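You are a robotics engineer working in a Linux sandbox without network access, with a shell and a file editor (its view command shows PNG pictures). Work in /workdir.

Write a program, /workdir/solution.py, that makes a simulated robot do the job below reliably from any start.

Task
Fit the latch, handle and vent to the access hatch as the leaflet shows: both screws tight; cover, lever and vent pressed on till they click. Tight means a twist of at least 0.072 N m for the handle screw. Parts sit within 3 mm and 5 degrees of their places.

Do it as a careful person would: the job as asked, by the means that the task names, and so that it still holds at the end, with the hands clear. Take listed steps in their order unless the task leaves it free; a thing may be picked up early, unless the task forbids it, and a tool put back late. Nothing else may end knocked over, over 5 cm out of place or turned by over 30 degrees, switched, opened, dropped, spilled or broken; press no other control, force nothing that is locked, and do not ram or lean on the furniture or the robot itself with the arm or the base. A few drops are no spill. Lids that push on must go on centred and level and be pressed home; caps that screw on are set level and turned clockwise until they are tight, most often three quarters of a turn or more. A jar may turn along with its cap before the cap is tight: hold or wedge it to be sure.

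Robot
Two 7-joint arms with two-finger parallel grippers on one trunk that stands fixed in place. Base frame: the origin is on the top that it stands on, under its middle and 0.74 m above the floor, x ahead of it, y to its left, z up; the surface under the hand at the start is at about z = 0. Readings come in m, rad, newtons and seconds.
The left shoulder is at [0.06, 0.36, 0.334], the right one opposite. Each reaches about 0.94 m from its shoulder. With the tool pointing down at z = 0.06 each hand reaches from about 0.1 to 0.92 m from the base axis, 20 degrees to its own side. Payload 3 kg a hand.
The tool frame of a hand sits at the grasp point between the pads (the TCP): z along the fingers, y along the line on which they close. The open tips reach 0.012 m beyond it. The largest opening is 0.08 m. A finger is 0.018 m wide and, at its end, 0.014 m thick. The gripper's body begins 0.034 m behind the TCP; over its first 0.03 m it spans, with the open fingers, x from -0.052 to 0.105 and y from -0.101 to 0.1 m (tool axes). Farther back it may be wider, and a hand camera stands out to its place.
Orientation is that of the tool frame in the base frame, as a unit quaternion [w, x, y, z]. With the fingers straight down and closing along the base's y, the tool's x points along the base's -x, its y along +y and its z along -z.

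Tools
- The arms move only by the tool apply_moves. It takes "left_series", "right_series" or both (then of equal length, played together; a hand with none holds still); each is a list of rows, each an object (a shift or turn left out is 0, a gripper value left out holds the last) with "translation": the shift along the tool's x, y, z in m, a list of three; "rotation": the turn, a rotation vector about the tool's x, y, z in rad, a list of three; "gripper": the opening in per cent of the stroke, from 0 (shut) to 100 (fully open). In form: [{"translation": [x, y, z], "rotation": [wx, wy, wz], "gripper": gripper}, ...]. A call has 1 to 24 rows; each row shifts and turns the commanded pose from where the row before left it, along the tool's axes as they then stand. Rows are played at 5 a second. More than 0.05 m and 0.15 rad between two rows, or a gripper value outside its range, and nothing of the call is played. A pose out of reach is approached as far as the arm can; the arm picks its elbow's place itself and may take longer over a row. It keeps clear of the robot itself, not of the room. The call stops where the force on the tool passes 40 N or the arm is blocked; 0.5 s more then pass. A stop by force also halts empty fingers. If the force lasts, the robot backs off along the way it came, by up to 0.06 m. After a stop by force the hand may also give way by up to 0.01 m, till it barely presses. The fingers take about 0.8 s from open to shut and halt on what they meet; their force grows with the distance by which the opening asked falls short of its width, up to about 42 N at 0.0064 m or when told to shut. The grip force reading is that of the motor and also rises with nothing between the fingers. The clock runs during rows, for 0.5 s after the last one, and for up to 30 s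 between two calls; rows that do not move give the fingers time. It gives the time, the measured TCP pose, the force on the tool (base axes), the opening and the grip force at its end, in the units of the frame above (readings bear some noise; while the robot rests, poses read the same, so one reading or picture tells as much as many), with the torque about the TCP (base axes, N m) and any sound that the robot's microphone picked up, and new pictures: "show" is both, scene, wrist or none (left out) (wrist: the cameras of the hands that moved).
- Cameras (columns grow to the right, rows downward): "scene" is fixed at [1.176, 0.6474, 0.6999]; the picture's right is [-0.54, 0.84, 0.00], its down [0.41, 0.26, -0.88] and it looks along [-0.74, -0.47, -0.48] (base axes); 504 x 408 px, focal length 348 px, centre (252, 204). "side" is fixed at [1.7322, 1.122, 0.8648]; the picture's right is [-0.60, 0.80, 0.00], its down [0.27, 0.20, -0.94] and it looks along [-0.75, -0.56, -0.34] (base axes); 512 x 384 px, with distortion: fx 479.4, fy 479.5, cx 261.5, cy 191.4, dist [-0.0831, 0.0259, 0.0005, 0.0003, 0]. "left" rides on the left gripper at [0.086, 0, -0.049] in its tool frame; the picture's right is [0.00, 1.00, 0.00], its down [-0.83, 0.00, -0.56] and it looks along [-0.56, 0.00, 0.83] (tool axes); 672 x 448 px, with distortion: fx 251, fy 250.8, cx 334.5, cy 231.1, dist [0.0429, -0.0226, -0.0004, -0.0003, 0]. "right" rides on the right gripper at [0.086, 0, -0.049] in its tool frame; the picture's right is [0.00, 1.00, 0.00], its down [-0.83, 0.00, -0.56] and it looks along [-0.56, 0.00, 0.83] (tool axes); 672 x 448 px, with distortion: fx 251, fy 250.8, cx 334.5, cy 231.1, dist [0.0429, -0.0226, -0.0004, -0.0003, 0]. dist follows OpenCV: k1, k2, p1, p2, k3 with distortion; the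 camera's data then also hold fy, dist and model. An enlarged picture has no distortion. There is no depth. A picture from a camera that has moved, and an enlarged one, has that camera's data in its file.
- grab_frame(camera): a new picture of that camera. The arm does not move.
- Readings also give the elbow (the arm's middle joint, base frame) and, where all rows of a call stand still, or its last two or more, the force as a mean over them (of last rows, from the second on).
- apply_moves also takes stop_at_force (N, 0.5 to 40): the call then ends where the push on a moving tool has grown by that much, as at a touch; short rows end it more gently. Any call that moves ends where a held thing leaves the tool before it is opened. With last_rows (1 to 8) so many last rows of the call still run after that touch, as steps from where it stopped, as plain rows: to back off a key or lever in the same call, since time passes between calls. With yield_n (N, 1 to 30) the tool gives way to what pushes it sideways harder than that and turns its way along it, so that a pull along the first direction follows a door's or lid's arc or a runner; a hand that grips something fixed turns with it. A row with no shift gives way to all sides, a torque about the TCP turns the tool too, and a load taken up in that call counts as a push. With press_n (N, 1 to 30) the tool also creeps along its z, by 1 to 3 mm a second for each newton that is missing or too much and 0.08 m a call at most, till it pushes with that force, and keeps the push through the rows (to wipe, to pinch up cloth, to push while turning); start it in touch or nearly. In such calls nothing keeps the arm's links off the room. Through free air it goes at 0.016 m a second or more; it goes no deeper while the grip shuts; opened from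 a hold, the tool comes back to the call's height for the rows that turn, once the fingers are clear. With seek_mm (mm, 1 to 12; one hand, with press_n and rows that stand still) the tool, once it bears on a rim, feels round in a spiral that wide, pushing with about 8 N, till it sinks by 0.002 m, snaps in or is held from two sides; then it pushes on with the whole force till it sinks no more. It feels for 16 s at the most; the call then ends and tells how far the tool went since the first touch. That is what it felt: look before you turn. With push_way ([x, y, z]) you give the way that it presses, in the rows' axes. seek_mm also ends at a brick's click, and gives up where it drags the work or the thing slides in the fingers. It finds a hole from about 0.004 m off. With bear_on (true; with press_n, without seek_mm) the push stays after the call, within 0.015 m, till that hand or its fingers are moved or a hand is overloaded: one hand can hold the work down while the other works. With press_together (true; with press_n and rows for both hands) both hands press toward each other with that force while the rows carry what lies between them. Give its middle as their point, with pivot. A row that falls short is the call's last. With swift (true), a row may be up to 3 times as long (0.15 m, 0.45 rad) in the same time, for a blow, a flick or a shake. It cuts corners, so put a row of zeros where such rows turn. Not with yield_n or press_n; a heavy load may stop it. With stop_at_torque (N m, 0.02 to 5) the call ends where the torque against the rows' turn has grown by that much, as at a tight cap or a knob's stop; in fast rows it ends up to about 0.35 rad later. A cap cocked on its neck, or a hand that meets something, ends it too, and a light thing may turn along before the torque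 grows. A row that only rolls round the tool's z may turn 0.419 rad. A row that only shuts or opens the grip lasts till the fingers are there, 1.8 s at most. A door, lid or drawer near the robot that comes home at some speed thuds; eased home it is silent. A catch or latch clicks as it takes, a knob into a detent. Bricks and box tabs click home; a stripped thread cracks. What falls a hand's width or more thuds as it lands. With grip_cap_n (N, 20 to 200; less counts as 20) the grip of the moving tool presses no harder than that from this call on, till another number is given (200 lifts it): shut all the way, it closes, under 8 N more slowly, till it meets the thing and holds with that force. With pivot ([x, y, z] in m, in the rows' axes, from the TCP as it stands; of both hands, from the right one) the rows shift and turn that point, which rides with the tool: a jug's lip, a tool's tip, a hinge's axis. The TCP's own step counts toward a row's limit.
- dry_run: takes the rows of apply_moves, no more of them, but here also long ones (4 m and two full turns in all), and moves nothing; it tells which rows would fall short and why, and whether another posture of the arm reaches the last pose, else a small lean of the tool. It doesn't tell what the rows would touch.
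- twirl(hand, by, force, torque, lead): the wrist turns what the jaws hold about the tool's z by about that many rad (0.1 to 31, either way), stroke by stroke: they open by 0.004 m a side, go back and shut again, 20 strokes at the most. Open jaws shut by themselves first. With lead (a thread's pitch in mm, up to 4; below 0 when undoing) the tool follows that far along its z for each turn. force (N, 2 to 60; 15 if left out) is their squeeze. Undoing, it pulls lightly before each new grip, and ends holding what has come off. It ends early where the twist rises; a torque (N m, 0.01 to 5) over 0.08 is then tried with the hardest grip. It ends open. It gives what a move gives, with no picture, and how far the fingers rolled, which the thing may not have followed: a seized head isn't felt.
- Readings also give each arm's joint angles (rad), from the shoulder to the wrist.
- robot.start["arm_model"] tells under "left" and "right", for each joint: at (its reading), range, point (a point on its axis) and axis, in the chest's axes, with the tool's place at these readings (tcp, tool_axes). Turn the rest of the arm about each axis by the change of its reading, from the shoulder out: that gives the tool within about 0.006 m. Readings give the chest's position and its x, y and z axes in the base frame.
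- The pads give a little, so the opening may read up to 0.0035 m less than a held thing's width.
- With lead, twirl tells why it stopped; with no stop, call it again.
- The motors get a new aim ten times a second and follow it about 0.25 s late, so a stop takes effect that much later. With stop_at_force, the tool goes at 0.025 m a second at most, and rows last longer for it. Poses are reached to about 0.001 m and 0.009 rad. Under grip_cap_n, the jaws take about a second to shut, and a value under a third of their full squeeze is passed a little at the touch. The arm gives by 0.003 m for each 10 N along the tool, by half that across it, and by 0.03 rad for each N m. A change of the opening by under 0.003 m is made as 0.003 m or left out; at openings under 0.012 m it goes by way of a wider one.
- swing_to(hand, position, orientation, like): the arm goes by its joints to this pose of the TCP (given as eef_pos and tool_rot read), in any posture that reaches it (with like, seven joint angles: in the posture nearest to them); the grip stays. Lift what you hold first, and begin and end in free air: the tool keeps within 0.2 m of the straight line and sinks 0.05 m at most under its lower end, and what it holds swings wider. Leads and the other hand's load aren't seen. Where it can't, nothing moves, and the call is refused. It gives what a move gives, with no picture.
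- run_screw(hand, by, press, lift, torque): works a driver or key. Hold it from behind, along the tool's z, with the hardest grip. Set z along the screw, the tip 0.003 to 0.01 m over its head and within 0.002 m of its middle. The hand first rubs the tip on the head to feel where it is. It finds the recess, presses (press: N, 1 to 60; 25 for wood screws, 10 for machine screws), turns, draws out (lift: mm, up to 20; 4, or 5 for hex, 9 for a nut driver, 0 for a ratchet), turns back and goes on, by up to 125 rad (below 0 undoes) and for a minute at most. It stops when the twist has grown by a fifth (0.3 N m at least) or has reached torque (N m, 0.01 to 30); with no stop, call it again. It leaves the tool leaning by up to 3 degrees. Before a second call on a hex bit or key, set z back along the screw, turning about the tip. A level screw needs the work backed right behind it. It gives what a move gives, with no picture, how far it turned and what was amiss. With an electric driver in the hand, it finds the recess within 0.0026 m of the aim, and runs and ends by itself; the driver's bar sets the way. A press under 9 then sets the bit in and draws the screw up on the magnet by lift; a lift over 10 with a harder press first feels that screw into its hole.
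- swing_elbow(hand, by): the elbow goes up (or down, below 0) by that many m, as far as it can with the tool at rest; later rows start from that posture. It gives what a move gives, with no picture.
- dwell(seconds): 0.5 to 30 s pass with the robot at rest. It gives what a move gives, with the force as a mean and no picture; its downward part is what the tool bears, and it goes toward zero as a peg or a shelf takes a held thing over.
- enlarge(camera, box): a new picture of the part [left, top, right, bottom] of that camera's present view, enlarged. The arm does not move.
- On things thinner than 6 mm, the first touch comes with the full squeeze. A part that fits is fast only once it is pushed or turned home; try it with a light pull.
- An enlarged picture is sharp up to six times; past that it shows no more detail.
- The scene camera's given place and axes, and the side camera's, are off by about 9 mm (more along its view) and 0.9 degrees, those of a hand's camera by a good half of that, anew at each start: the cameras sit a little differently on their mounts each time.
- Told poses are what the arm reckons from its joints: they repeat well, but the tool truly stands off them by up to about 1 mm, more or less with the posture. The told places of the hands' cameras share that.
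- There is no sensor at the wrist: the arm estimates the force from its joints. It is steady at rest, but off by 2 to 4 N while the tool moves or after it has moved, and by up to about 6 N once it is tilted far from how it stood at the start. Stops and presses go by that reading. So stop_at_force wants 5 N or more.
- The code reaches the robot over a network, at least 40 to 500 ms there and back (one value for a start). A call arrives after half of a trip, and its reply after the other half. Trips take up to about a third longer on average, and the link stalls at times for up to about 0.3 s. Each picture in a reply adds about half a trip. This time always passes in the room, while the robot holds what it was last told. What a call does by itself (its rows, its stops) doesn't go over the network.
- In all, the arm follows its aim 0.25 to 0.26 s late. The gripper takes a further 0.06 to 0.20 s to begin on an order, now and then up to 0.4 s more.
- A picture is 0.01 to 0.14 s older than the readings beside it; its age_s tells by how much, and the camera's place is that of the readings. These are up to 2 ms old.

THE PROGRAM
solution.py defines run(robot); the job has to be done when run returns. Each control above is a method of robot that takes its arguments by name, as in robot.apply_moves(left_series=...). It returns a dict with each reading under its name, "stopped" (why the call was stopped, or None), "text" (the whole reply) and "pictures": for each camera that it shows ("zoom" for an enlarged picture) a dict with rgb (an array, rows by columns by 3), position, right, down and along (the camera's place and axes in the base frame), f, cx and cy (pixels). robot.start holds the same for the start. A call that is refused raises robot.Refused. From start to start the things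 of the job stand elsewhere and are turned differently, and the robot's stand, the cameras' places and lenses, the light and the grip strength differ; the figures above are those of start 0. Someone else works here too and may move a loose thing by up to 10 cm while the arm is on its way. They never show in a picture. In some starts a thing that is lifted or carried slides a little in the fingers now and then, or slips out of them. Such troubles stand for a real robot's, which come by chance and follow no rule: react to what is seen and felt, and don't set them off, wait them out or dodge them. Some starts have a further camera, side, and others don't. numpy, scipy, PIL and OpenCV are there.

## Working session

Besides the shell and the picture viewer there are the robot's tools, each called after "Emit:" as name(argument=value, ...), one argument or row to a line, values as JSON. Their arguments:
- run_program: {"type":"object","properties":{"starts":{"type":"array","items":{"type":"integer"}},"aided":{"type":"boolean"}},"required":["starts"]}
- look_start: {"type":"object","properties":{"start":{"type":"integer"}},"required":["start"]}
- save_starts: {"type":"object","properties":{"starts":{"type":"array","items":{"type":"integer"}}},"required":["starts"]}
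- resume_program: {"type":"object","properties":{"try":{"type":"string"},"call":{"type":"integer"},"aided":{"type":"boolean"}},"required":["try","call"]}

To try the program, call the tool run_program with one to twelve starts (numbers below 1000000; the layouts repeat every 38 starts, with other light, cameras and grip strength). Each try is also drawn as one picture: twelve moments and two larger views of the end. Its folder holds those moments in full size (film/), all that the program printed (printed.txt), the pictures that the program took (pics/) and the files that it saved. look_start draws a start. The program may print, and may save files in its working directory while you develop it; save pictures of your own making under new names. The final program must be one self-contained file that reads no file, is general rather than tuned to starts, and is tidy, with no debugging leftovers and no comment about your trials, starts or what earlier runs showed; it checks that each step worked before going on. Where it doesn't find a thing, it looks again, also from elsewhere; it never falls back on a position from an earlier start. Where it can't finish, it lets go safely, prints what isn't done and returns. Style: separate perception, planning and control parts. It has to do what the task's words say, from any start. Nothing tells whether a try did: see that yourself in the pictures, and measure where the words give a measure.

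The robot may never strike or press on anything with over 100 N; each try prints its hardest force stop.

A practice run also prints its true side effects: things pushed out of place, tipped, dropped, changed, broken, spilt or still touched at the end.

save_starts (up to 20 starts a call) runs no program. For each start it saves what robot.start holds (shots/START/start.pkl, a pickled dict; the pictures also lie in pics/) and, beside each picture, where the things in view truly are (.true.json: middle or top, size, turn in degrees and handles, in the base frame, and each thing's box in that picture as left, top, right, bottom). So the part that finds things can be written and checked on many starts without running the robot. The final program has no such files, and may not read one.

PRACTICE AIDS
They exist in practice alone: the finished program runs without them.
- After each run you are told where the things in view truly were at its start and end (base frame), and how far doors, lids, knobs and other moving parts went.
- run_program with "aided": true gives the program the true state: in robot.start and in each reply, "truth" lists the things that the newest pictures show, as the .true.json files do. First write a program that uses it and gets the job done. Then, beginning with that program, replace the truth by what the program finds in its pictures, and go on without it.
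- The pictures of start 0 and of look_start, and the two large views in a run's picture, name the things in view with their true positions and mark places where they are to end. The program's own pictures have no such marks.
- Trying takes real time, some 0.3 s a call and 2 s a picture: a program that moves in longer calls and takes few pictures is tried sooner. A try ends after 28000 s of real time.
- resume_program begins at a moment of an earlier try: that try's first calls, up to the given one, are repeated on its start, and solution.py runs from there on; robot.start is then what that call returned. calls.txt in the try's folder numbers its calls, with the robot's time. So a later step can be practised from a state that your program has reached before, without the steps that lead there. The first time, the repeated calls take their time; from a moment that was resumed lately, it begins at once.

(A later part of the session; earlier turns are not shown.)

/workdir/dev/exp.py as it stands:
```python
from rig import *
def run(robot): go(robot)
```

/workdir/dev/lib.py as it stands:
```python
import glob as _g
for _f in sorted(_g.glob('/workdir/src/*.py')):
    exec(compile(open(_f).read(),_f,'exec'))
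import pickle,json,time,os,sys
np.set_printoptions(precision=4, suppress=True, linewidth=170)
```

```bash
cd /workdir; cat src/g_control.py src/h_sight.py
```

```text
# ======================================================================================
# Control: one arm with its gripper and camera
# ======================================================================================

class Hand:
    FULL_OPENING = 0.08
    TOLD_MOUNT = frame((0.086, 0, -0.049), axes_from((-0.5623, 0, 0.8269), (-0.8269, 0, -0.5623)))

    def __init__(self, robot, side, world):
        self.robot, self.side, self.world = robot, side, world
        self.arm = Arm(robot.start, side)
        self.load = None
        self.read(robot.start)
        self.aim = self.pose
        self.mount, self.camera_shifts = np.eye(4), []
        self.lens = self.picture_of(robot.start["pictures"][side])

    def read(self, reply):
        w, x, y, z = reply[f"{self.side}_tool_rot"]
        self.pose = frame(reply[f"{self.side}_eef_pos"], Rotation.from_quat([x, y, z, w]).as_matrix())
        self.joints = np.array(reply[f"{self.side}_joint angles"])
        self.opening = reply[f"{self.side}_finger_gap"]
        self.force = np.array(reply[f"{self.side}_wrist_force"])
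        self.world.sounds += reply.get("heard") or ""
        centres = self.arm.spheres(self.arm.links(self.joints[None]))[0]
        self.world.arms[self.side] = ([(True, frame(c), np.full(3, r + 0.02)) for c, r in zip(centres, self.arm.radii)]
                                      + [(False, self.pose @ shift(0.025, 0, -0.08), np.array([0.11, 0.13, 0.12]))])
        return reply

    def space(self, opening=None, without=()):
        return Space(self.world, self.arm, self.opening if opening is None else opening, self.load, without)

    def go(self, pose, *onward, posture=None, without=()):
        """Swings through free air to the pose, in a posture from which it can glide through the onward ones."""
        if posture is None:
            posture = self.space(without=without).best_posture(self.joints, pose, *onward)[0]
        route = None if posture is None else self.space().route(self.joints, posture)
        if route is None:
            raise Unreachable("there is no free way for the arm")
        for joints in route[:-1]:
            self.swing(self.arm.forward(joints), joints)
        self.swing(pose, route[-1])

    def go_to_any(self, options):
        """Goes to the start of the first of the options (cost, poses, posture) that it can get to."""
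        for _, poses, posture in options:
            with contextlib.suppress(Unreachable):
                self.go(poses[0], posture=posture)
                return poses
        raise Unreachable("the arm can't reach the place")

    def swing(self, pose, joints, halvings=1):
        """Goes by the joints. A swing that is refused is split, and in the end made along straight lines."""
        x, y, z, w = Rotation.from_matrix(pose[:3, :3]).as_quat()
        try:
            self.settle(pose, self.read(self.robot.swing_to(hand=self.side, position=pose[:3, 3].tolist(),
                                                            orientation=[w, x, y, z], like=joints.tolist())))
        except self.robot.Refused:
            between = np.linspace(self.joints, joints, 7)[1:-1]
            if halvings:
                self.swing(self.arm.forward(between[2]), between[2], halvings - 1)
                self.swing(pose, joints, halvings - 1)
            else:
                self.glide(*map(self.arm.forward, between), pose, step=20 * MM)
        if self.aim is not pose and difference(self.aim, pose)[0] > 0.1 * MM:
            raise Unreachable("the arm did not get to where it was sent")

    def settle(self, wanted, reply):
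        """Keeps track of the pose that the motors aim at, and of whether the load is still there."""
        distance, angle = difference(self.pose, wanted)
        give = 8 * MM + 0.4 * MM * np.linalg.norm(self.force)
        self.aim = self.pose if reply["stopped"] or distance > give or angle > 0.1 else wanted
        if self.load is not None and (self.opening < 1 * MM or "left the" in (reply["stopped"] or "")):
            name, self.load = self.load[0].name, None
            raise Trouble(f"the {name} slipped out of the fingers")

    def play(self, rows, **options):
        return self.read(self.robot.apply_moves(**{f"{self.side}_series": rows}, **options))

    def glide(self, *poses, step=15 * MM, **options):
        """Moves along straight lines through the poses, by at most a step per row. Tells how far short it ended."""
        path = [self.aim]
        for pose in poses:
            distance, angle = difference(path[-1], pose)
            count = max(1, math.ceil(max(distance / step, angle / min(8 * step, 0.14))))
            path += [blend(path[-1], pose, (i + 1) / count) for i in range(count)]
        for first in range(0, len(path) - 1, 24):
            part = path[first:first + 25]
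            steps = [inverse(a) @ b for a, b in zip(part, part[1:])]
            reply = self.play([{"translation": s[:3, 3].tolist(), "rotation": vector_of(s[:3, :3]).tolist()}
                               for s in steps], **options)
            self.settle(part[-1], reply)
            if self.aim is not part[-1]:
                break
        return difference(self.pose, poses[-1])[0]

    def feel_along(self, *poses, force=8, step=4 * MM):
        """Glides till it meets something. A stop that does not come again at the same place was no touch."""
        poses, before = list(poses), np.inf
        while True:
            short = self.glide(poses[0], step=step, stop_at_force=force)
            if short < 1.5 * MM and len(poses) > 1:
                poses, before = poses[1:], np.inf
            elif short < 1.5 * MM or before - short < 2 * MM:
                return difference(self.pose, poses[-1])[0]
            else:
                before = short
                self.glide(blend(self.pose, poses[0], -3 * MM / short))

    def get_clear(self):
        """Lifts the hand into free air."""
        lifted = self.space().lifted(self.aim)
        if lifted is not None and difference(lifted, self.aim)[0] > 1 * MM:
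            self.glide(lifted, step=8 * MM)

    def set_opening(self, opening):
        if abs(opening - self.opening) > 1.5 * MM:
            self.play([{"gripper": float(np.clip(100 * opening / self.FULL_OPENING, 0, 100))}])

    def open_wide(self, *places):
        """Takes the empty fingers out of the camera's view, if there is room for that here and at the places."""
        has_room = self.load is None and self.space(self.FULL_OPENING).gaps([self.pose, *places]).min() > 8 * MM
        if has_room:
            self.set_opening(self.FULL_OPENING)
        return has_room

    def grip(self, force):
        self.play([{"gripper": 0}], grip_cap_n=force)

    def zoom(self, points, margin=0.0, is_of_load=False):
        """An enlarged picture of the part of the view that holds the points."""
        pixels, depth = self.lens.project(np.array(points), self.pose @ self.TOLD_MOUNT @ self.mount)
        low, high = np.clip([pixels.min(0), pixels.max(0)], 0, self.lens.size)
        half = (high - low) / 2 + margin * self.lens.focal / depth.min()
        half = self.lens.size / 2 * np.clip((2 * half / self.lens.size).max(), 1 / 6, 1)
        middle = np.clip((low + high) / 2, half, self.lens.size - half)
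        reply = self.robot.enlarge(camera=self.side, box=[*(middle - half).tolist(), *(middle + half).tolist()])
        picture = self.picture_of(reply["pictures"]["zoom"])
        self.pose = picture.told @ inverse(self.TOLD_MOUNT)
        picture.in_the_way = hand_shape(self.opening).placed(self.pose)[:9]
        if self.load is not None and not is_of_load:
            picture.in_the_way += self.load[0].shape.placed(self.pose @ self.load[1])
        return picture

    def wide_picture(self):
        return self.picture_of(self.robot.grab_frame(camera=self.side)["pictures"][self.side])

    def picture_of(self, data):
        """The camera's told places stand off the tool's readings by a steady shift, which is taken out."""
        self.camera_shifts.append(data["position"] - place_of(self.pose @ self.TOLD_MOUNT))
        return Picture({**data, "position": data["position"] - np.median(self.camera_shifts, 0)}, self.mount)


# ======================================================================================
# Control: looking
# ======================================================================================

def look_for_bench(hands):
    """Raises both hands, looks across the bench from there, and gives its rough pose."""
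    for hand in hands:
        hand.glide(frame((*hand.pose[:2, 3], 0.46), hand.pose[:3, :3]), step=45 * MM)
    found = [(0.0, None)]
    for aside in (0, 25 * DEG, -25 * DEG, 55 * DEG, -55 * DEG):
        for hand in hands:
            place = place_of(plan_rest(hand))
            yaw = math.atan2(-place[1], 0.5 - place[0]) - aside * np.sign(place[1])
            hand.go(frame(place, downward(yaw, 5 * DEG)))
            picture = hand.wide_picture()
            found += [find_bench(picture, near) for _, near in sorted(yellow_places(picture), key=lambda b: -b[0])[:3]]
        score, bench = max(found, key=lambda item: item[0])
        if aside and score > 0.14:
            return bench
    raise Trouble("the bench with the driver was not found")


def level_points(pose, xs, ys, z):
    return apply(pose, [(x, y, z) for x in xs for y in ys])


class Sight:
    """Moves the camera of a hand about and keeps the world up to date with what it shows."""

    PATCH = np.array([[-0.2, -0.11], [0.59, 0.31]])
    TILES = ((-0.06, 0.18), (0.19, 0.18), (0.44, 0.18), (0.44, -0.01), (0.19, -0.01), (-0.06, -0.01))
    # The merit of a fit that is believed where a thing is expected, and of one that ends a search.
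    SURE, PLAIN = 0.55, 0.7

    def __init__(self, hand):
        self.hand, self.world = hand, hand.world

    def views(self, points, distance, slant, count=1, earlier=(), without=(), margin=12 * MM, azimuth=None):
        """Pictures of the points from so many sides."""
        pictures = []
        self.hand.open_wide()
        for _ in range(count):
            eyes = [place_of(picture.pose) for picture in (*earlier, *pictures)]
            self.hand.go_to_any(plan_views(self.hand, points, distance, slant, eyes, azimuth, without))
            pictures.append(self.hand.zoom(points, margin))
        return pictures

    def match(self, thing, pictures, poses, pose_spread, reach, restarts=0, pivot=None):
        shape = PLATE_IN_RECESS if thing.kind is PLATE and thing.fitted else thing.kind.shape
        return best_fit(pictures, shape, poses, pose_spread, reach, self.world.solids([thing]), restarts, pivot)

    # The whole bench

    def tile_view(self, x, y, earlier):
        """A picture of one tile of the bench. A later one makes a point of what the earlier ones missed."""
        points = level_points(self.world.bench, x + np.linspace(-0.125, 0.125, 9), y + np.linspace(-0.095, 0.095, 7), 4 * MM)
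        fixed = self.world.solids(self.world.parts)
        points = points[Solids(fixed + SURROUNDINGS.placed(self.world.bench)).distances(points).min(-1) > 0]
        if len(points) < 4:
            return []
        missed = [points[hidden(points, place_of(picture.pose), fixed)] for picture in earlier]
        try:
            return self.views(np.vstack([points] + 3 * missed), 0.33, (20 if earlier else 12) * DEG, 1, earlier)
        except Unreachable:
            return []

    def scan(self, earlier=None):
        """One more picture of each tile, added to its earlier ones."""
        return [before + self.tile_view(*tile, before) for tile, before in zip(self.TILES, earlier or [[]] * 6)]

    def survey(self):
        """Finds the hatch, the error of the camera's mount, the exact place of the holders, and the parts."""
        world, spindle = self.world, next(part for part in self.world.parts if part.kind is SPINDLE)
        tiles = self.scan()
        world.hatch.pose = find_hatch(sum(tiles, []), world.bench, self.PATCH, world.shapes()).pose
        tiles = self.scan(tiles)
        far = sum(tiles, [])
        fit = calibrate(far, self.views(self.recess_points(), 0.16, 35 * DEG, 3), self.hand.mount, world.hatch.pose, [])
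        if fit.score < 0.6:
            raise Trouble("the hatch was not found")
        world.hatch.pose = fit.pose
        world.bench = refine_bench(far, world.bench, [(HATCH.shape, fit.pose)]).pose
        world.driver.pose, spindle.pose = world.bench @ DRIVER_IN_HOLDER, world.bench @ SPINDLE_IN_HOLDER
        world.is_surveyed = True
        self.list_parts(far)

    def list_parts(self, pictures):
        """Finds the parts whose places are not known, the plainest first."""
        order = (VENT, COVER, PLATE, LATCH, CASSETTE, LEVER, SPINDLE, SCREW)
        for part in sorted((part for part in self.world.parts if part.pose is None), key=lambda p: order.index(p.kind)):
            fits = self.candidates(part, pictures, self.PATCH, False)
            part.pose = fits[0].pose if fits and fits[0].merit > 0.4 else None

    def review(self):
        """Looks over the whole bench again, for things that are no longer where they were."""
        pictures = sum(self.scan(self.scan()), [])
        for part in self.world.loose():
            fit = self.match(part, pictures, [part.pose], LYING_SPREAD, 3 * MM)
            if fit.score < 0.35 and part.kind is not SPINDLE:
                part.pose = None
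        self.list_parts(pictures)

    # The hatch

    def recess_points(self):
        return level_points(self.world.hatch.pose @ SPINDLE_AXIS, (-0.035, 0.035), (-0.035, 0.057), HATCH_TOP)

    def locate_hatch(self):
        """Checks the hatch's pose from above, and searches for it where it has gone."""
        world, hatch = self.world, self.world.hatch
        top = level_points(hatch.pose, (-0.125, 0.125), (-0.095, 0.095), HATCH_TOP)
        pictures = self.views(top, 0.3 if self.hand.load is None else 0.2, 20 * DEG, 2, margin=0.06)
        fit = self.match(hatch, pictures, [hatch.pose], spread(4, 4, 0, 0, 0, 2), 6 * MM, 8)
        for attempt in range(3):
            if fit.score > 0.75:
                break
            pictures += sum(self.scan(), []) if attempt else []
            pose = find_hatch(pictures, world.bench, self.PATCH, world.shapes([hatch, *world.parts])).pose
            blockers = world.solids([hatch, *world.parts]) + [
                solid for part in world.riders() for solid in part.kind.shape.placed(pose @ inverse(hatch.pose) @ part.pose)]
            fit = best_fit(pictures, HATCH.shape, [pose, hatch.pose], spread(4, 4, 0, 0, 0, 2), 6 * MM, blockers, 6)
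        if fit.score < 0.55:
            raise Trouble("the hatch was not found")
        world.move_hatch(fit.pose)

    def refit_hatch(self, pictures, near, anchor=None):
        """Corrects the hatch's pose by what close pictures show around a place, of it or of a part on it."""
        hatch = self.world.hatch
        anchor = anchor or hatch
        fit = self.match(anchor, pictures, [anchor.pose], spread(1.5, 1.5, 0, 0, 0, 0.3), 3 * MM, 6, frame(near))
        if fit.count > 20:
            if fit.score < 0.5:
                raise Trouble(f"the {anchor.name} is not where it was")
            self.world.move_hatch(fit.pose @ inverse(anchor.pose) @ hatch.pose)

    # Loose parts

    def candidates(self, part, pictures, patch, thorough):
        world = self.world
        solids = Solids(world.solids([part]))

        def is_free(height):
            return lambda places: solids.distances(places + (height + 4 * MM) * EZ).min(-1) > 3 * MM

        def on_hatch(places):
            inside = is_inside(False, np.array([0.125, 0.095, 1]), apply(inverse(world.hatch.pose), places))
            return inside & is_free(HATCH_TOP)(places)

        levels = [(0.0, (lambda places: np.ones(len(places), bool)) if part.kind is LEVER else is_free(0.0))]
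        if part.taken_from is not None:
            levels.append((HATCH_TOP, on_hatch))
        return search_part(part.kind, pictures, world.bench, patch, world.shapes([part]), levels, thorough)

    def confirm(self, part, pose):
        """Looks closely at a place where the part may be, and gives the best fit there."""
        kind, part.pose = part.kind, pose
        is_standing = kind is SPINDLE and abs(pose[2, 2]) > 0.9
        pictures = self.views(apply(pose, kind.corners), 0.14 + kind.radius, 28 * DEG, 2, without=[part])
        rests = [] if kind is LEVER or is_standing else resting_like(self.world, kind, pose)
        fits = [self.match(part, pictures, rests, LYING_SPREAD, 4 * MM, 3)] if rests else []
        if kind is LEVER and is_on_spindle(self.world, pose):
            rests = [drooping_like(self.world, pose)]
            fits = [self.match(part, pictures, rests, DROOPING_SPREAD, 3 * MM, 4, rests[0])]
            fits[0].merit += 0.1
        if not fits or fits[0].merit < self.PLAIN:
            fits.append(self.match(part, pictures, [pose], STANDING_SPREAD if is_standing else 0.6 * PROPPED_SPREAD,
                                   4 * MM, 8))
            fits[-1].merit -= 0.08 * bool(rests)
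        part.pose = None
        return max(fits, key=lambda fit: fit.merit)

    def search(self, part, pictures, patch):
        """Looks closely at the likeliest places that pictures of a patch show, and gives the fits there."""
        tried = []
        for thorough in (False, True):
            for fit in self.candidates(part, pictures, patch, thorough)[:3]:
                if fit.merit > 0.4 and all(has_shifted(part.kind, fit.pose, pose, 6 * MM) for pose in tried):
                    tried.append(fit.pose)
                    with contextlib.suppress(Unreachable):
                        yield self.confirm(part, fit.pose)
                    part.pose = None

    def locate(self, part):
        """Finds a part: where it was, else around there, else anywhere on the bench."""
        world, best = self.world, None
        if part.pose is not None:
            part.last_place = part.middle if part.last_place is None else part.last_place
            best = self.confirm(part, part.pose)
            if best.merit > self.SURE:
                part.pose, part.last_place = best.pose, None
                return
        for wide in (False, True, True)[part.last_place is None:]:
            if wide:
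                self.locate_hatch()
                pictures, patch = sum(self.scan(self.scan()), []), self.PATCH
            else:
                x, y, _ = apply(inverse(world.bench), part.last_place)
                patch = np.clip([(x - 0.13, y - 0.13), (x + 0.13, y + 0.13)], *self.PATCH)
                pictures = self.views(level_points(world.bench, *np.linspace(*patch, 6).T, 0.02), 0.3, 18 * DEG, 3)
            for fit in self.search(part, pictures, patch):
                best = fit if best is None or fit.merit > best.merit else best
                if best.merit > self.PLAIN:
                    break
            if best is not None and best.merit > (self.SURE if wide else self.PLAIN):
                part.pose, part.last_place = best.pose, None
                return
        raise Trouble(f"the {part.name} was not found")

    def glance(self, thing, pose_spread, least=0.45):
        """Corrects a thing's pose by one picture from where the hand is. Tells False if it is seen to be gone."""
        picture = self.hand.zoom(apply(thing.pose, thing.kind.corners), 8 * MM)
        fit = self.match(thing, [picture], [thing.pose], pose_spread, 3 * MM, 2)
        if abs(fit.state[2]) > 1.5 * MM:
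            fit = self.match(thing, [picture], [thing.pose], pose_spread * (3, 3, 1, 1, 1, 1), 3 * MM, 2)
        if fit.share > 0.3 and fit.score > least:
            thing.pose = fit.pose
        return fit.share <= 0.3 or fit.score > least

    # What the hand holds

    def measure_load(self, thing, guesses=()):
        """Measures how a thing sits between the fingers."""
        hand, (kind, held) = self.hand, self.hand.load
        picture = hand.zoom(apply(hand.pose @ held, kind.corners), 10 * MM, is_of_load=True)
        poses = [hand.pose @ guess for guess in (held, *guesses)]
        if kind is SCREW:
            fit = fit_held_screw(picture, poses, hand.pose[:3, 1], self.world.solids())
        else:
            fit = self.match(thing, [picture], poses, NUDGED_SPREAD if guesses else HELD_SPREAD[kind], 2.5 * MM, 4, hand.pose)
            if fit.score < 0.7:
                slid = self.match(thing, [picture], poses, SLID_SPREAD, 6 * MM, 24, hand.pose)
                fit = slid if slid.score > fit.score + 0.1 else fit
        if fit.score < 0.4:
            raise Trouble(f"the {thing.name} does not sit in the fingers as it should")
        hand.load = kind, inverse(hand.pose) @ fit.pose

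    # What has been fitted

    def inspect(self, part):
        """Looks at a part that was left at its seat. Gives its pose there, or None if it is not there."""
        world, kind = self.world, part.kind
        guess = world.hatch.pose @ part.seat.home if part.pose is None else part.pose
        home = seated_like(world, part, guess)
        points = apply(home, kind.corners)
        points = points[points[:, 2] > 0.05] if kind is not LATCH else points[kind.corners[:, 1] > 0.05]
        azimuths = [yaw_of(home) + turned * DEG for turned in (60, 120)] if kind is LATCH else [None, None]
        tall = [] if kind is not SCREW else [other for other in world.parts if other.kind is SPINDLE]
        ignored = [thing for thing in (world.hatch, *world.riders())[kind is LATCH:] if thing not in tall]
        pictures = []
        for azimuth in azimuths:
            pictures += self.views(points, 0.13 + kind.radius, (45 if kind is LATCH else 32) * DEG, 1, pictures,
                                   ignored, 25 * MM, azimuth)
        before, part.pose = part.pose, home
        try:
            self.refit_hatch(pictures, points.mean(0), world.hatch if kind is COVER else anchor_of(world, part))
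        finally:
            home, part.pose = part.pose, before
        fits = fits_at_seat(kind, pictures, home, guess, world.solids([part, world.hatch] if kind is CASSETTE else [part]))
        fits = [fit for fit in fits if misfit(world, part, fit.pose)[1] > -2.2 * MM]
        return max(fits, key=lambda fit: fit.merit).pose if fits else None
```

```bash
cd /workdir; cat src/i_handling.py
```

```text
# ======================================================================================
# Control: taking, putting down and making room
# ======================================================================================

class Handling:
    """Moves things about with one hand."""

    FIRM, GENTLE = 200, 25

    def __init__(self, hand, sight):
        self.hand, self.sight, self.world = hand, sight, hand.world
        self.held = None

    def take(self, thing, reach):
        hand, kind, planned = self.hand, thing.kind, thing.pose
        if not hand.open_wide(reach.out[-1]):
            hand.set_opening(reach.opening)
        hand.go(*reach.out[::-1], reach.tool, *reach.over, without=[thing])
        if not self.sight.glance(thing, GLANCE_SPREAD):
            raise Trouble(f"the {thing.name} is not where it was")
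        correction = thing.pose @ inverse(planned)
        way_in = [correction @ pose for pose in (*reach.out[::-1], reach.tool)]
        hand.set_opening(reach.opening)
        if hand.feel_along(*way_in[1:]) > 2 * MM:
            hand.glide(*way_in[-2::-1])
            raise Trouble(f"the fingers met something on their way to the {thing.name}")
        hand.grip(self.GENTLE if kind in (COVER, VENT) else self.FIRM)
        if hand.opening < 0.6 * grasps_of(kind).widths[reach.grasp] - 3 * MM and not reach.is_nudged or hand.opening < 1 * MM:
            hand.set_opening(reach.opening)
            hand.glide(*way_in[-2::-1])
            raise Trouble(f"the fingers missed the {thing.name}")
        unturned = inverse(hand.pose) @ thing.pose
        unturned[1, 3] -= apply(unturned, place_of(inverse(reach.held)))[1]
        thing.taken_from, thing.pose = thing.pose, None
        self.held, hand.load = thing, (kind, reach.held)
        tool = way_in[-1]
        if kind is LEVER and is_on_spindle(self.world, thing.taken_from):
            # Askew, the lever would take the spindle along.
            tool = flat(*place_of(thing.taken_from), yaw_of(thing.taken_from)) @ inverse(reach.held)
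            hand.glide(tool, step=4 * MM)
        hand.glide(*(moved(tool, place_of(pose) - place_of(reach.tool)) for pose in reach.over), step=8 * MM)
        self.sight.measure_load(thing, [blend(reach.held, unturned, share) for share in (0.5, 1)] if reach.is_nudged else ())

    def let_go(self, opening, way_out):
        """Opens the fingers and leaves by a way that is given as seen from the tool."""
        hand, thing, tool = self.hand, self.held, self.hand.aim
        thing.pose = hand.pose @ hand.load[1]
        self.held = hand.load = None
        hand.set_opening(opening)
        hand.glide(*(tool @ pose for pose in way_out), step=8 * MM)

    def put_down(self, places, anyhow=False):
        """Leaves the held part at the best of the places, or wherever it first touches there. Tells if it did."""
        hand, part = self.hand, self.held
        for _ in range(3):
            reaches = plan_putting(hand, part, places)
            if not reaches:
                break
            reach, held = reaches[0], hand.load[1]
            hand.go(*reach.over[::-1], reach.tool, *reach.out, without=[part])
            if not anyhow:
                self.sight.measure_load(part)
                if has_shifted(part.kind, held, hand.load[1], 2.5 * MM):
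                    continue
            hand.glide(reach.over[0])
            if hand.feel_along(reach.tool) < 4 * MM or anyhow:
                self.let_go(reach.opening, [inverse(reach.tool) @ pose for pose in reach.out])
                return True
            hand.glide(*reach.over)
            places = [place for place in places if np.linalg.norm(place[1][:2, 3] - (reach.tool @ held)[:2, 3]) > 0.03]
        return False

    def empty_hand(self):
        """Gets rid of the held part, even if it is not known just how it sits in the fingers."""
        hand, part = self.hand, self.held
        places = [(0, pose) for pose in stopovers(self.world, part)]
        places += [(1 + rank, pose) for rank, pose in parking_places(self.world, part, [])]
        with contextlib.suppress(Trouble):
            if self.put_down(places, True) or self.put_down([(cost, as_held(hand, pose)) for cost, pose in places], True):
                return
        if not self.note_drop():
            hand.feel_along(frame((*hand.aim[:2, 3], 0), hand.aim[:3, :3]))
            self.let_go(min(hand.opening + 6 * MM, hand.FULL_OPENING), [inverse(hand.aim) @ moved(hand.aim, EZ * 0.06)])

    def note_drop(self):
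        """Tells whether the held thing has left the fingers, and if so, notes where to look for it."""
        hand, thing = self.hand, self.held
        if thing is None or hand.load is not None:
            return False
        self.held, thing.last_place = None, place_of(hand.pose)
        likely = [thing.taken_from] + ([self.world.hatch.pose @ thing.seat.home] if thing.seat else [])
        thing.pose = next((pose for pose in likely if np.linalg.norm((place_of(pose) - thing.last_place)[:2]) < 0.03), None)
        return True

    def park(self, part, keep_out):
        """Moves a loose part out of the way, if it can be reached, and tells whether it could."""
        self.sight.locate(part)
        places = list(parking_places(self.world, part, keep_out))
        reach = plan_fetch(self.hand, part, lambda: places)
        if reach:
            self.take(part, reach)
            if not self.put_down(places):
                self.empty_hand()
        return bool(reach)

    def drag_hatch(self, goal):
        """Slides the hatch over the bench by one of its walls, in as many strokes as that takes."""
        hand, world, lift = self.hand, self.world, EZ * 45 * MM
        for stroke in range(5):
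            distance, angle = difference(world.hatch.pose, goal)
            if distance + 0.12 * angle < (8 + 3 * stroke) * MM:
                return
            planned = world.hatch.pose
            drag = plan_drag(hand, hatch_path(planned, goal))
            if not drag and stroke:
                return
            if not drag:
                raise Trouble("the hatch could not be slid to where it is needed")
            tools, width, posture = drag
            hand.set_opening(width + 8 * MM)
            hand.go(moved(tools[0], lift), posture=posture)
            around = level_points(planned @ VENT_AXIS, (-0.04, 0.07), (-0.08, 0.04), HATCH_TOP)
            self.sight.refit_hatch([hand.zoom(around)], place_of(tools[0]))
            grasp = inverse(planned) @ tools[0]
            if hand.feel_along(world.hatch.pose @ grasp) < 2 * MM:
                hand.grip(self.FIRM)
                hand.glide(*tools[1:], step=5 * MM)
                world.move_hatch(flat(*(hand.pose @ inverse(grasp))[:2, 3], 0, yaw_of(hand.pose @ inverse(grasp))))
                hand.set_opening(width + 8 * MM)
            hand.glide(moved(hand.pose, lift), step=8 * MM)
            self.sight.locate_hatch()

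    def move_hatch(self, wishes=()):
        for path, in_the_way, keep_out in itertools.islice(plan_hatch_move(self.hand, wishes), 4):
            if all(self.park(part, keep_out) for part in in_the_way):
                return self.drag_hatch(path[-1])
        raise Trouble("there is no room to move the hatch")

    def make_way(self, part, at_seat):
        """Moves what keeps the hand from a part, or from its seat."""
        hand, world = self.hand, self.world
        others = [other for other in world.loose() if other is not part]
        if at_seat:
            accesses, movable = [seat_accesses(hand, part, others)[0][1]], others
        elif part in world.riders():
            accesses, movable = sources(hand, part, others), others
        else:
            accesses, movable = sources(hand, part, [world.hatch, *world.riders(), *others]), [world.hatch, *others]
        rooms = [swept_by(reach, part.kind) for reach in some_reaches(accesses)]
        options = [(room, blockers_of(room, movable)) for room in rooms]
        for room, blockers in sorted(options, key=lambda option: len(option[1]) + 2 * (world.hatch in option[1]))[:4]:
            if blockers == [world.hatch]:
                return self.move_hatch([room for room, blockers in options if blockers == [world.hatch]])
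            if blockers and all(self.park(other, room) for other in blockers if other is not world.hatch):
                return
        raise Trouble(f"the hand can't get at the {part.name}" + "'s seat" * at_seat)

    def fetch(self, part):
        """Gets the part into the hand in a way that lets it go to its seat, and gives the reach there."""
        hand, world = self.hand, self.world
        for _ in range(9):
            if self.held is None:
                if not leaves_seats_free(world, world.hatch.pose[None]).all():
                    self.move_hatch()
                self.sight.locate(part)
            seat = Choice(seat_accesses(hand, part))
            stops = functools.cache(functools.partial(rank_stopovers, hand, part, seat))
            if self.held is None:
                is_open = bool(best_transfer(seat))
                reach = is_open and plan_fetch(hand, part, stops, seat)
                if not reach:
                    self.make_way(part, at_seat=not is_open)
                    continue
                self.take(part, reach)
            delivery = plan_delivery(hand, part)
            if delivery:
                return delivery
            if not self.put_down(stops()):
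                self.empty_hand()
        raise Trouble(f"the {part.name} could not be got into the right grip")
```

```bash
cd /workdir; cat src/j_job.py
```

```text
# ======================================================================================
# The job
# ======================================================================================

# How many millimetres short of home a part may be, and how many degrees askew: once it has entered
# its seat and only has to be pushed on, and when it is fitted. A screw is fitted when it stands in its hole.
ENTERED = {LATCH: (35, 7), SPINDLE: (5, 7), CASSETTE: (11, 25), PLATE: (1.5, 4), SCREW: (8, 6.5),
           COVER: (5, 7), LEVER: (12, 7), VENT: (8, 10)}
FITTED = {**ENTERED, LATCH: (1.5, 5), CASSETTE: (2.5, 8), COVER: (1.5, 3), LEVER: (2, 4), VENT: (1.5, 3)}
SCREWED_DOWN = {SCREW: (2.5, 12)}


class Job:
    ATTEMPTS = 7
    SNAP_FORCES = (20, 31, 37)
    SCREW_TORQUE = 0.12
    # How many millimetres aside a part is aimed, try by try.
    AIMS = np.array([(0, 0), (0, 0), (0.9, 0), (-0.9, 0), (0, 0.9), (0, -0.9), (1.3, 1.3), (-1.3, -1.3), (1.3, -1.3), (-1.3, 1.3)])
    # For the parts that the fingertips press: the height to press at, and the opening to do it with.
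    PRESSED = {CASSETTE: (11.5 * MM, 17 * MM), COVER: (14.8 * MM, 30 * MM), VENT: (20.7 * MM, 20 * MM)}

    def __init__(self, robot):
        self.robot, self.world = robot, World()
        self.hands = [Hand(robot, side, self.world) for side in ("left", "right")]
        self.hand = self.sight = self.handling = None

    def steps(self):
        fitting = [(f"fit the {part.name}", functools.partial(self.fit, part)) for part in self.world.parts]
        cover = [part.kind for part in self.world.parts].index(COVER)
        return [("find the hatch and the parts", self.get_ready), *fitting[:cover],
                ("tighten the screws", self.tighten_screws), *fitting[cover:]]

    def get_ready(self):
        world = self.world
        world.bench = look_for_bench(self.hands)
        world.driver.pose = world.bench @ DRIVER_IN_HOLDER
        poses = [world.bench @ frame((x, y, 0.25), downward(0)) for x in (0, 0.25, 0.5) for y in (0, 0.1, 0.2)]
        idle, self.hand = sorted(self.hands[::-1], key=lambda hand: sum(len(hand.arm.postures(pose)) > 0 for pose in poses))
        idle.go(plan_rest(idle))
        self.sight = Sight(self.hand)
        self.handling = Handling(self.hand, self.sight)
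        self.sight.survey()

    # Fitting a part

    def fit(self, part):
        kind, pose = part.kind, self.look_at_seat(part)
        is_there = self.sits(part, pose, ENTERED)
        if kind in (COVER, LEVER, VENT) and (kind is LEVER or part.presses > 1) and not self.has_snapped():
            is_there = False
        if not is_there and not any(self.deliver(part) for _ in range(5)):
            raise Trouble(f"the {part.name} can't be held the right way")
        if kind is LATCH:
            self.push_latch(part)
        elif kind in (COVER, VENT) or kind is CASSETTE and is_there and not self.sits(part, pose, FITTED):
            self.press(part)
        self.check(part)

    def has_snapped(self):
        return "snap" in self.world.sounds or "click" in self.world.sounds

    def sits(self, part, pose, limits):
        """Whether a part at that pose is in its seat, within the limits."""
        if pose is None:
            return False
        aside, out, angle = misfit(self.world, part, pose)
        return aside < 2.2 * MM and out < limits[part.kind][0] * MM and angle < limits[part.kind][1] * DEG

    def look_at_seat(self, part):
        """The pose of a part that may be at its seat, if it is seen there."""
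        if part.taken_from is None or self.handling.held is part or not may_be_at_seat(self.world, part):
            return None
        part.pose = self.sight.inspect(part)
        part.last_place = place_of(self.world.hatch.pose @ part.seat.home) if part.pose is None else None
        return part.pose

    def deliver(self, part):
        """Brings a part to its seat and lets go. Tells False if that takes a new plan or another grip."""
        hand, reach = self.hand, self.handling.fetch(part)
        self.world.sounds, part.presses = "", 0
        try:
            self.insert(part, reach)
        except Slid:
            hand.get_clear()
            return False
        is_lever = part.kind is LEVER
        if is_lever and holds_neck(inverse(hand.load[1])) and self.sits(part, hand.pose @ hand.load[1], ENTERED):
            self.snap_on(self.world.hatch.pose @ part.seat.home @ inverse(hand.load[1]))
        self.handling.let_go(reach.opening, [inverse(reach.tool) @ pose for pose in reach.out])
        return not is_lever or self.has_snapped()

    def align(self, part):
        """Measures the part in the fingers, and the seat from the same place."""
        world = self.world
        seat = apply(release_pose(world, part), part.kind.corners).mean(0)
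        size = (-0.035, 0.035) if part.kind is SCREW else (-0.055, 0.055)
        self.sight.measure_load(part)
        picture = self.hand.zoom(level_points(frame(seat * (1, 1, 0)), size, size, HATCH_TOP))
        self.sight.refit_hatch([picture], seat, anchor_of(world, part))

    def insert(self, part, reach):
        """Brings the held part into its seat. After a miss it looks again and aims a little aside."""
        hand, world = self.hand, self.world
        reach = reach._replace(held=hand.load[1])
        goal = inverse(world.hatch.pose) @ reach.tool @ reach.held
        way = world.hatch.pose[:3, :3] @ part.seat.way
        across = axes_from(way, EY if abs(way[2]) else EZ)[:, :2] * MM

        def aim():
            self.align(part)
            tool = world.hatch.pose @ goal @ inverse(hand.load[1])
            if not still_serves(hand, part, reach, tool):
                raise Slid(f"the {part.name} has slid in the fingers")
            end = moved(tool, across @ self.AIMS[part.misses % len(self.AIMS)])
            hand.glide(moved(end, -way))
            return moved(end, -way), end

        hand.go(*reach.over[::-1], reach.tool, *reach.out, without=[part])
        aim()
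        for _ in self.AIMS:
            (start, end), held = aim(), hand.load[1]
            is_in = hand.feel_along(end, step=3 * MM) < 1.5 * MM or self.sits(part, hand.pose @ held, ENTERED)
            if is_in and part.kind is SCREW:
                # A screw that misses its hole swings in the fingers without any force to speak of.
                hand.glide(start, step=4 * MM)
                self.sight.measure_load(part)
                is_in = not has_shifted(SCREW, held, hand.load[1], 3 * MM) and hand.feel_along(end, step=3 * MM) < 1.5 * MM
            if is_in:
                return
            part.misses += 1
            hand.glide(start, step=8 * MM)
        raise Trouble(f"the {part.name} does not go into its seat")

    def push_latch(self, latch):
        """Pushes the latch home by its faceplate, with a finger on either side of the bolt."""
        hand, world = self.hand, self.world
        home = world.hatch.pose @ latch.seat.home
        out = max((inverse(home) @ latch.pose)[1, 3], 0) + 8 * MM
        hand.set_opening(24 * MM)
        ends = [home @ frame((0, 69 * MM, 13.5 * MM), downward(yaw)) for yaw in (90 * DEG, -90 * DEG)]
        paths = [[moved(end, home[:3, 1] * out + EZ * 0.05), moved(end, home[:3, 1] * out), end] for end in ends]
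        above, before, end = hand.go_to_any(cheapest(hand.space(without=[latch]), hand.joints, [(0, p) for p in paths], 2))
        if hand.feel_along(before) < 2 * MM:
            hand.feel_along(end, step=3 * MM)
            latch.pose = home
        hand.glide(before, above)

    def snap_on(self, tool):
        """Pushes down past a pose of the tool, harder each time, till a part is heard to snap on."""
        for force in self.SNAP_FORCES:
            self.hand.glide(moved(tool, -EZ * 20 * MM), step=1.2 * MM, stop_at_force=force)
            if self.has_snapped():
                break
        self.hand.glide(self.hand.pose)

    def press(self, part):
        """Presses a part down with the fingertips, one of them on its highest side."""
        hand, world = self.hand, self.world
        height, opening = self.PRESSED[part.kind]
        top = world.hatch.pose @ part.seat.home @ shift(z=height + Grasps.TIP)
        hand.set_opening(opening)
        tools = [frame(place_of(top), downward(yaw_of(top) + yaw)) for yaw in np.arange(12) * 30 * DEG]
        room = hand.space(without=[part]).hand_gaps([moved(tool, EZ * 3 * MM) for tool in tools])
        options = [(10 * abs(tool[:3, 0] @ part.pose[:3, 2]), [moved(tool, EZ * 0.05), tool])
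                   for tool, gap in zip(tools, room) if gap > 0.5 * MM]
        above, tool = hand.go_to_any(cheapest(hand.space(without=[part]), hand.joints, options, 3))
        part.presses += 1
        if part.kind is CASSETTE:
            hand.feel_along(tool, step=2 * MM)
        elif hand.feel_along(moved(tool, EZ * 2 * MM)) < 12 * MM:
            self.snap_on(tool)
        hand.glide(above)
        part.pose = seated_like(world, part, part.pose)

    def check(self, part):
        """Looks whether the part is at home in its seat."""
        pose = self.sight.inspect(part)
        if pose is None:
            raise Trouble(f"the {part.name} is not at its seat")
        part.pose = pose
        if not self.sits(part, pose, FITTED):
            aside, out, angle = misfit(self.world, part, pose)
            raise Trouble(f"the {part.name} is {aside / MM:.1f} mm beside its seat, {out / MM:.1f} mm out of it "
                          f"and {angle / DEG:.0f} degrees askew")
        if part.kind in (COVER, LEVER, VENT) and not self.has_snapped():
            raise Trouble(f"the {part.name} was not heard to snap on")
        part.pose, part.fitted = pose if part.kind is SCREW else seated_like(self.world, part, pose), True

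    # The screws

    def tighten_screws(self):
        """Drives each screw home, puts the driver back, and looks whether the heads are down."""
        screws = [part for part in self.world.parts if part.kind is SCREW]
        for screw in screws:
            if not screw.fitted:
                self.return_driver()
                self.fit(screw)
        for screw in screws:
            if not screw.is_tight:
                self.drive(screw)
        self.return_driver()
        for screw in screws:
            pose = self.look_at_seat(screw)
            screw.fitted, screw.is_tight = self.sits(screw, pose, ENTERED), screw.is_tight and self.sits(screw, pose, SCREWED_DOWN)
        if not all(screw.is_tight for screw in screws):
            raise Trouble("a screw is not tight")

    def take_driver(self):
        hand, driver = self.hand, self.world.driver
        upright = self.world.bench @ DRIVER_IN_HOLDER
        points = apply(upright, DRIVER.corners)
        pictures = self.sight.views(points[points[:, 2] > 0.08], 0.22, 45 * DEG, 2, without=[driver])
        fit = self.sight.match(driver, pictures, [upright @ turn(EZ, yaw * DEG) for yaw in range(-80, 81, 20)],
                               spread(2, 2, 0.5, 2, 2, 8), 4 * MM, 2)
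        if fit.score < 0.55:
            raise Trouble("the driver is not in its holder")
        driver.pose = fit.pose
        from_behind = grasps_of(DRIVER).poses[:, 2, 2] < -0.999
        transfer = best_transfer(Access(hand, DRIVER, driver.pose, 20 * MM, [driver], -0.08 * EZ, wanted=from_behind))
        if not transfer:
            raise Trouble("the hand can't get at the driver")
        self.handling.take(driver, transfer[1])

    def drive(self, screw):
        """Sets the bit over a screw and runs it in, till the twist rises with the head down."""
        hand, world, driver = self.hand, self.world, self.world.driver
        if self.handling.held is not driver:
            self.take_driver()

        def tool_at(yaw, height):
            return flat(*apply(screw.pose, SCREW_TOP) + EZ * height, yaw) @ inverse(hand.load[1])

        head, solids = apply(screw.pose, SCREW.corners), world.solids([screw])
        options = []
        for yaw in np.arange(12) * 30 * DEG:
            poses = [tool_at(yaw, 0.04), tool_at(yaw, -0.015)]
            if hand.space().hand_gaps(poses).min() > 15 * MM:
                options.append((3 * hidden(head, place_of(poses[1] @ hand.TOLD_MOUNT), solids).mean(), poses))
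        above = hand.go_to_any(cheapest(hand.space(), hand.joints, options, 3))[0]
        yaw = yaw_of(above @ hand.load[1])
        for height in (25 * MM, 14 * MM):
            self.sight.measure_load(driver)
            hand.glide(tool_at(yaw, height))
            if not self.sight.glance(screw, spread(1.5, 1.5, 0.3, 1, 1, 0), 0.55):
                hand.glide(above)
                screw.fitted = False
                raise Trouble(f"the {screw.name} is not where it was")
        hand.glide(tool_at(yaw, 5 * MM))
        reply = hand.read(self.robot.run_screw(hand=hand.side, by=120, press=10, lift=4, torque=self.SCREW_TORQUE))
        hand.aim, head_down = hand.pose, apply(world.hatch.pose @ screw.seat.home, SCREW_TOP)
        is_down = place_of(hand.pose @ hand.load[1])[2] < head_down[2] - 1.5 * MM
        hand.glide(moved(hand.pose, EZ * 0.045))
        # The hatch may have turned along in the end.
        self.sight.locate_hatch()
        screw.is_tight = "twist has grown" in (reply["stopped"] or "") and is_down
        screw.fitted = screw.is_tight
        if not screw.is_tight:
            raise Trouble(f"the {screw.name} did not get tight")
        screw.pose = seated_like(world, screw, screw.pose)

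    def return_driver(self):
        hand, world, driver = self.hand, self.world, self.world.driver
        if self.handling.held is not driver:
            return
        self.sight.measure_load(driver)
        for yaw in (0, 12, -12, 22, -22, 45, -45, 90, -90, 135, -135, 180):
            upright = DRIVER_IN_HOLDER @ turn(EZ, yaw * DEG)
            transfer = plan_leaving(hand, driver, world.bench @ upright, -0.072 * EZ)
            if transfer:
                break
        else:
            raise Trouble("the driver can't be got to its holder")
        reach = transfer[1]
        hand.go(*reach.over[::-1], reach.tool, *reach.out, without=[driver])
        for x, y in 2 * MM * self.AIMS:
            self.sight.measure_load(driver)
            tool = world.bench @ shift(x, y) @ upright @ inverse(hand.load[1])
            hand.glide(moved(tool, EZ * 0.072))
            if hand.feel_along(tool) < 4 * MM:
                return self.handling.let_go(reach.opening, [inverse(reach.tool) @ pose for pose in reach.out])
            hand.glide(moved(tool, EZ * 0.075))
        raise Trouble("the driver does not go into its holder")

    # Going on after trouble

    def recover(self, attempt):
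        """Gets the hand clear and brings what is known up to date, more thoroughly every other time."""
        hand, handling = self.hand, self.handling
        if handling is None:
            return
        handling.note_drop()
        hand.get_clear()
        if self.world.is_surveyed:
            self.sight.locate_hatch()
            if attempt % 2 and handling.held is None:
                self.sight.review()
            elif attempt % 2 and handling.held is not self.world.driver:
                handling.empty_hand()

    def insist(self, name, step):
        self.world.sounds = ""
        for attempt in range(self.ATTEMPTS):
            try:
                if attempt:
                    self.recover(attempt - 1)
                step()
                return True
            except Exception as trouble:
                print(f"Trouble while trying to {name}: {trouble}.")
        return False

    def withdraw(self):
        """Leaves the hand empty and clear of everything."""
        hand, handling = self.hand, self.handling
        if handling is not None:
            handling.note_drop()
            hand.get_clear()
            if handling.held is self.world.driver:
                self.return_driver()
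            elif handling.held is not None:
                handling.empty_hand()
            hand.get_clear()

    def run(self):
        steps = self.steps()
        while steps and self.insist(*steps[0]):
            steps.pop(0)
        self.insist("get the hand clear", self.withdraw)
        print("Not done: " + ", ".join(name for name, _ in steps) + "." if steps else "Done.")


def run(robot):
    Job(robot).run()
```

```bash
cd /workdir; cat dev/rig.py; cat stub.py; ls runs | tail -30; du -sh runs; df -h /workdir | tail -1
```

```text
# dev harness around the real job: logging, overlays, checkpoints
import lib
from h import *
STATE=dict(k=0,robot=None)
def f1(v): return '['+' '.join('%.1f'%x for x in v)+']'
def dshow(T): a,b=show(T); return f1(a)+f1(b)
import builtins
def both(*a,**k):
    with open('log.txt','a') as o: builtins.print(*a,file=o)
    if a[0].startswith(('Trouble','GAVE','END','Not done','Done')): builtins.print(*(str(x)[:110].replace('Trouble while trying to ','T ') for x in a))
import h
lib.print=h.print=print=both
def log(*a): print('  #%d t%.0f'%(STATE['robot'].n,STATE['robot'].last['t']),*a)
_bf=lib.best_fit
def bf(pictures,shape,poses,sp,reach,blockers,restarts=0,pivot=None,worth="merit"):
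    f=_bf(pictures,shape,poses,sp,reach,blockers,restarts,pivot,worth); fr=sys._getframe(1); who=fr.f_code.co_name
    if who=='match': who=fr.f_back.f_code.co_name
    if who=='best_of': who='measure_load'
    if who=='fits_at_seat': who='inspect'
    if who!='search_part':
        name=[k.name for k in vars(lib).values() if isinstance(k,Kind) and k.shape is shape]; name=name[0] if name else 'hole' if shape is SCREW_HOLE else 'plate'; STATE['k']+=1
        mid=apply(poses[0],shape.corners().mean(0)); P=frame(mid,pivot[:3,:3] if who=='measure_load' else None)
        log(f"{STATE['k']} {who} {name} s{f.score:.2f} sh{f.share:.2f} d",dshow(inverse(P)@f.pose@inverse(poses[0])@P))
        os.makedirs('my',exist_ok=True); ps=f.pictures[-2:]
        cv2.imwrite(f"my/{STATE['k']:03d}_{who}_{name}.jpg",np.hstack([overlay(p,shape,f.pose,f.camera(f.pictures.index(p)),blockers,gain=1.3) for p in ps]))
    return f
lib.best_fit=bf
def wrap_method(cls,name,before=None,after=None):
    f=getattr(cls,name)
    def g(self,*a,**k):
        if before: before(self,*a,**k)
        r=f(self,*a,**k)
        if after: after(self,r,*a,**k)
        return r
    setattr(cls,name,g)
lean=lambda T:np.arccos(min(1,-T[2,2]))/DEG
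wrap_method(Handling,'take',lambda s,t,r:log('TAKE',t.name,'lean %.0f'%lean(r.tool),'open %.0f'%(r.opening/MM),'nudged'*r.is_nudged,'tcp',f1(place_of(inverse(r.held))/MM)),lambda s,_,t,r:log('gap %.1f'%(s.hand.opening/MM)))
wrap_method(Handling,'let_go',lambda s,*a:log('LETGO',s.held.name,'lean %.0f'%lean(s.hand.pose),'F',f1(s.hand.force),'at',dshow(inverse(s.world.hatch.pose)@s.hand.pose@s.hand.load[1])))
wrap_method(Handling,'drag_hatch',lambda s,g:log('DRAG',dshow(inverse(s.world.bench)@s.world.hatch.pose),'->',dshow(inverse(s.world.bench)@g)))
wrap_method(Handling,'make_way',lambda s,p,at_seat:log('MAKEWAY',p.name,at_seat))
wrap_method(Handling,'park',lambda s,p,k:log('PARK',p.name))
wrap_method(Sight,'survey',None,lambda s,_:log('SURVEY',s.hand.side,'mount',dshow(s.hand.mount),'missing',[p.name for p in s.world.parts if p.pose is None]))
def rd(s,r,reply):
    if STATE['robot'] is None: return
    e=' | '.join(l for l in extra(reply).split(' | ') if l and not l.startswith(('stopped','the call','Enlarged','stops so far'))) if 'text' in reply else ''
    if reply.get('stopped') or e and reply is not s.robot.start: log('REPLY',(reply.get('stopped') or '').replace('stopped in ','').replace('the force on the tool changed by as much','touch')[:60],e[:330],'z %.1f'%(s.pose[2,3]/MM),'F',f1(s.force))
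wrap_method(Hand,'read',None,rd)
import traceback
def traced(f):
    def g(*a,**k):
        try: return f(*a,**k)
        except Trouble: raise
        except Exception as e:
            if 'Refused' not in type(e).__name__: print('Trouble BUG',traceback.format_exc()[-100:]); print('TRACE',traceback.format_exc())
            raise
    return g
for nm in ('get_ready','fit','tighten_screws','recover','withdraw'): setattr(Job,nm,traced(getattr(Job,nm)))
_si=lib.Slid.__init__
def si(s,*a): log('SLID',*a); _si(s,*a)
lib.Slid.__init__=si
def go(robot,ck=None,upto=None,patch=None):
    robot=Proxy(robot); t0=time.time()
    if ck: job,first,STATE['k']=restore(ck,robot)
    else: job,first=Job(robot),0
    STATE['robot']=robot
    if patch: patch(job)
    for i,(name,step) in list(enumerate(job.steps()))[first:upto]:
        print('STEP',i,name,'real %.0f'%(time.time()-t0))
        if not job.insist(name,step): print('GAVE UP',name); break
        checkpoint(str(i+1),robot,(job,i+1,STATE['k']))
    job.insist('get clear',job.withdraw)
    print('END real %.0f'%(time.time()-t0),'calls',robot.n,'t',robot.last['t'])
    return job
import sys
sys.path.insert(0,'/workdir/dev')
exec(open('/workdir/dev/exp.py').read())
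027_start85
027_start88
028_start85
029_start84
029_start90
029_start93
030_start105
030_start77
030_start84
030_start88
030_start90
030_start93
031_start84
031_start93
032_start78
032_start81
032_start83
032_start84
033_start76
033_start80
033_start82
033_start86
034_start125
034_start127
034_start130
034_start132
034_start133
034_start135
034_start137
034_start138
6.4G	runs
/dev/vda        252G  8.0G   74G  10% /
```

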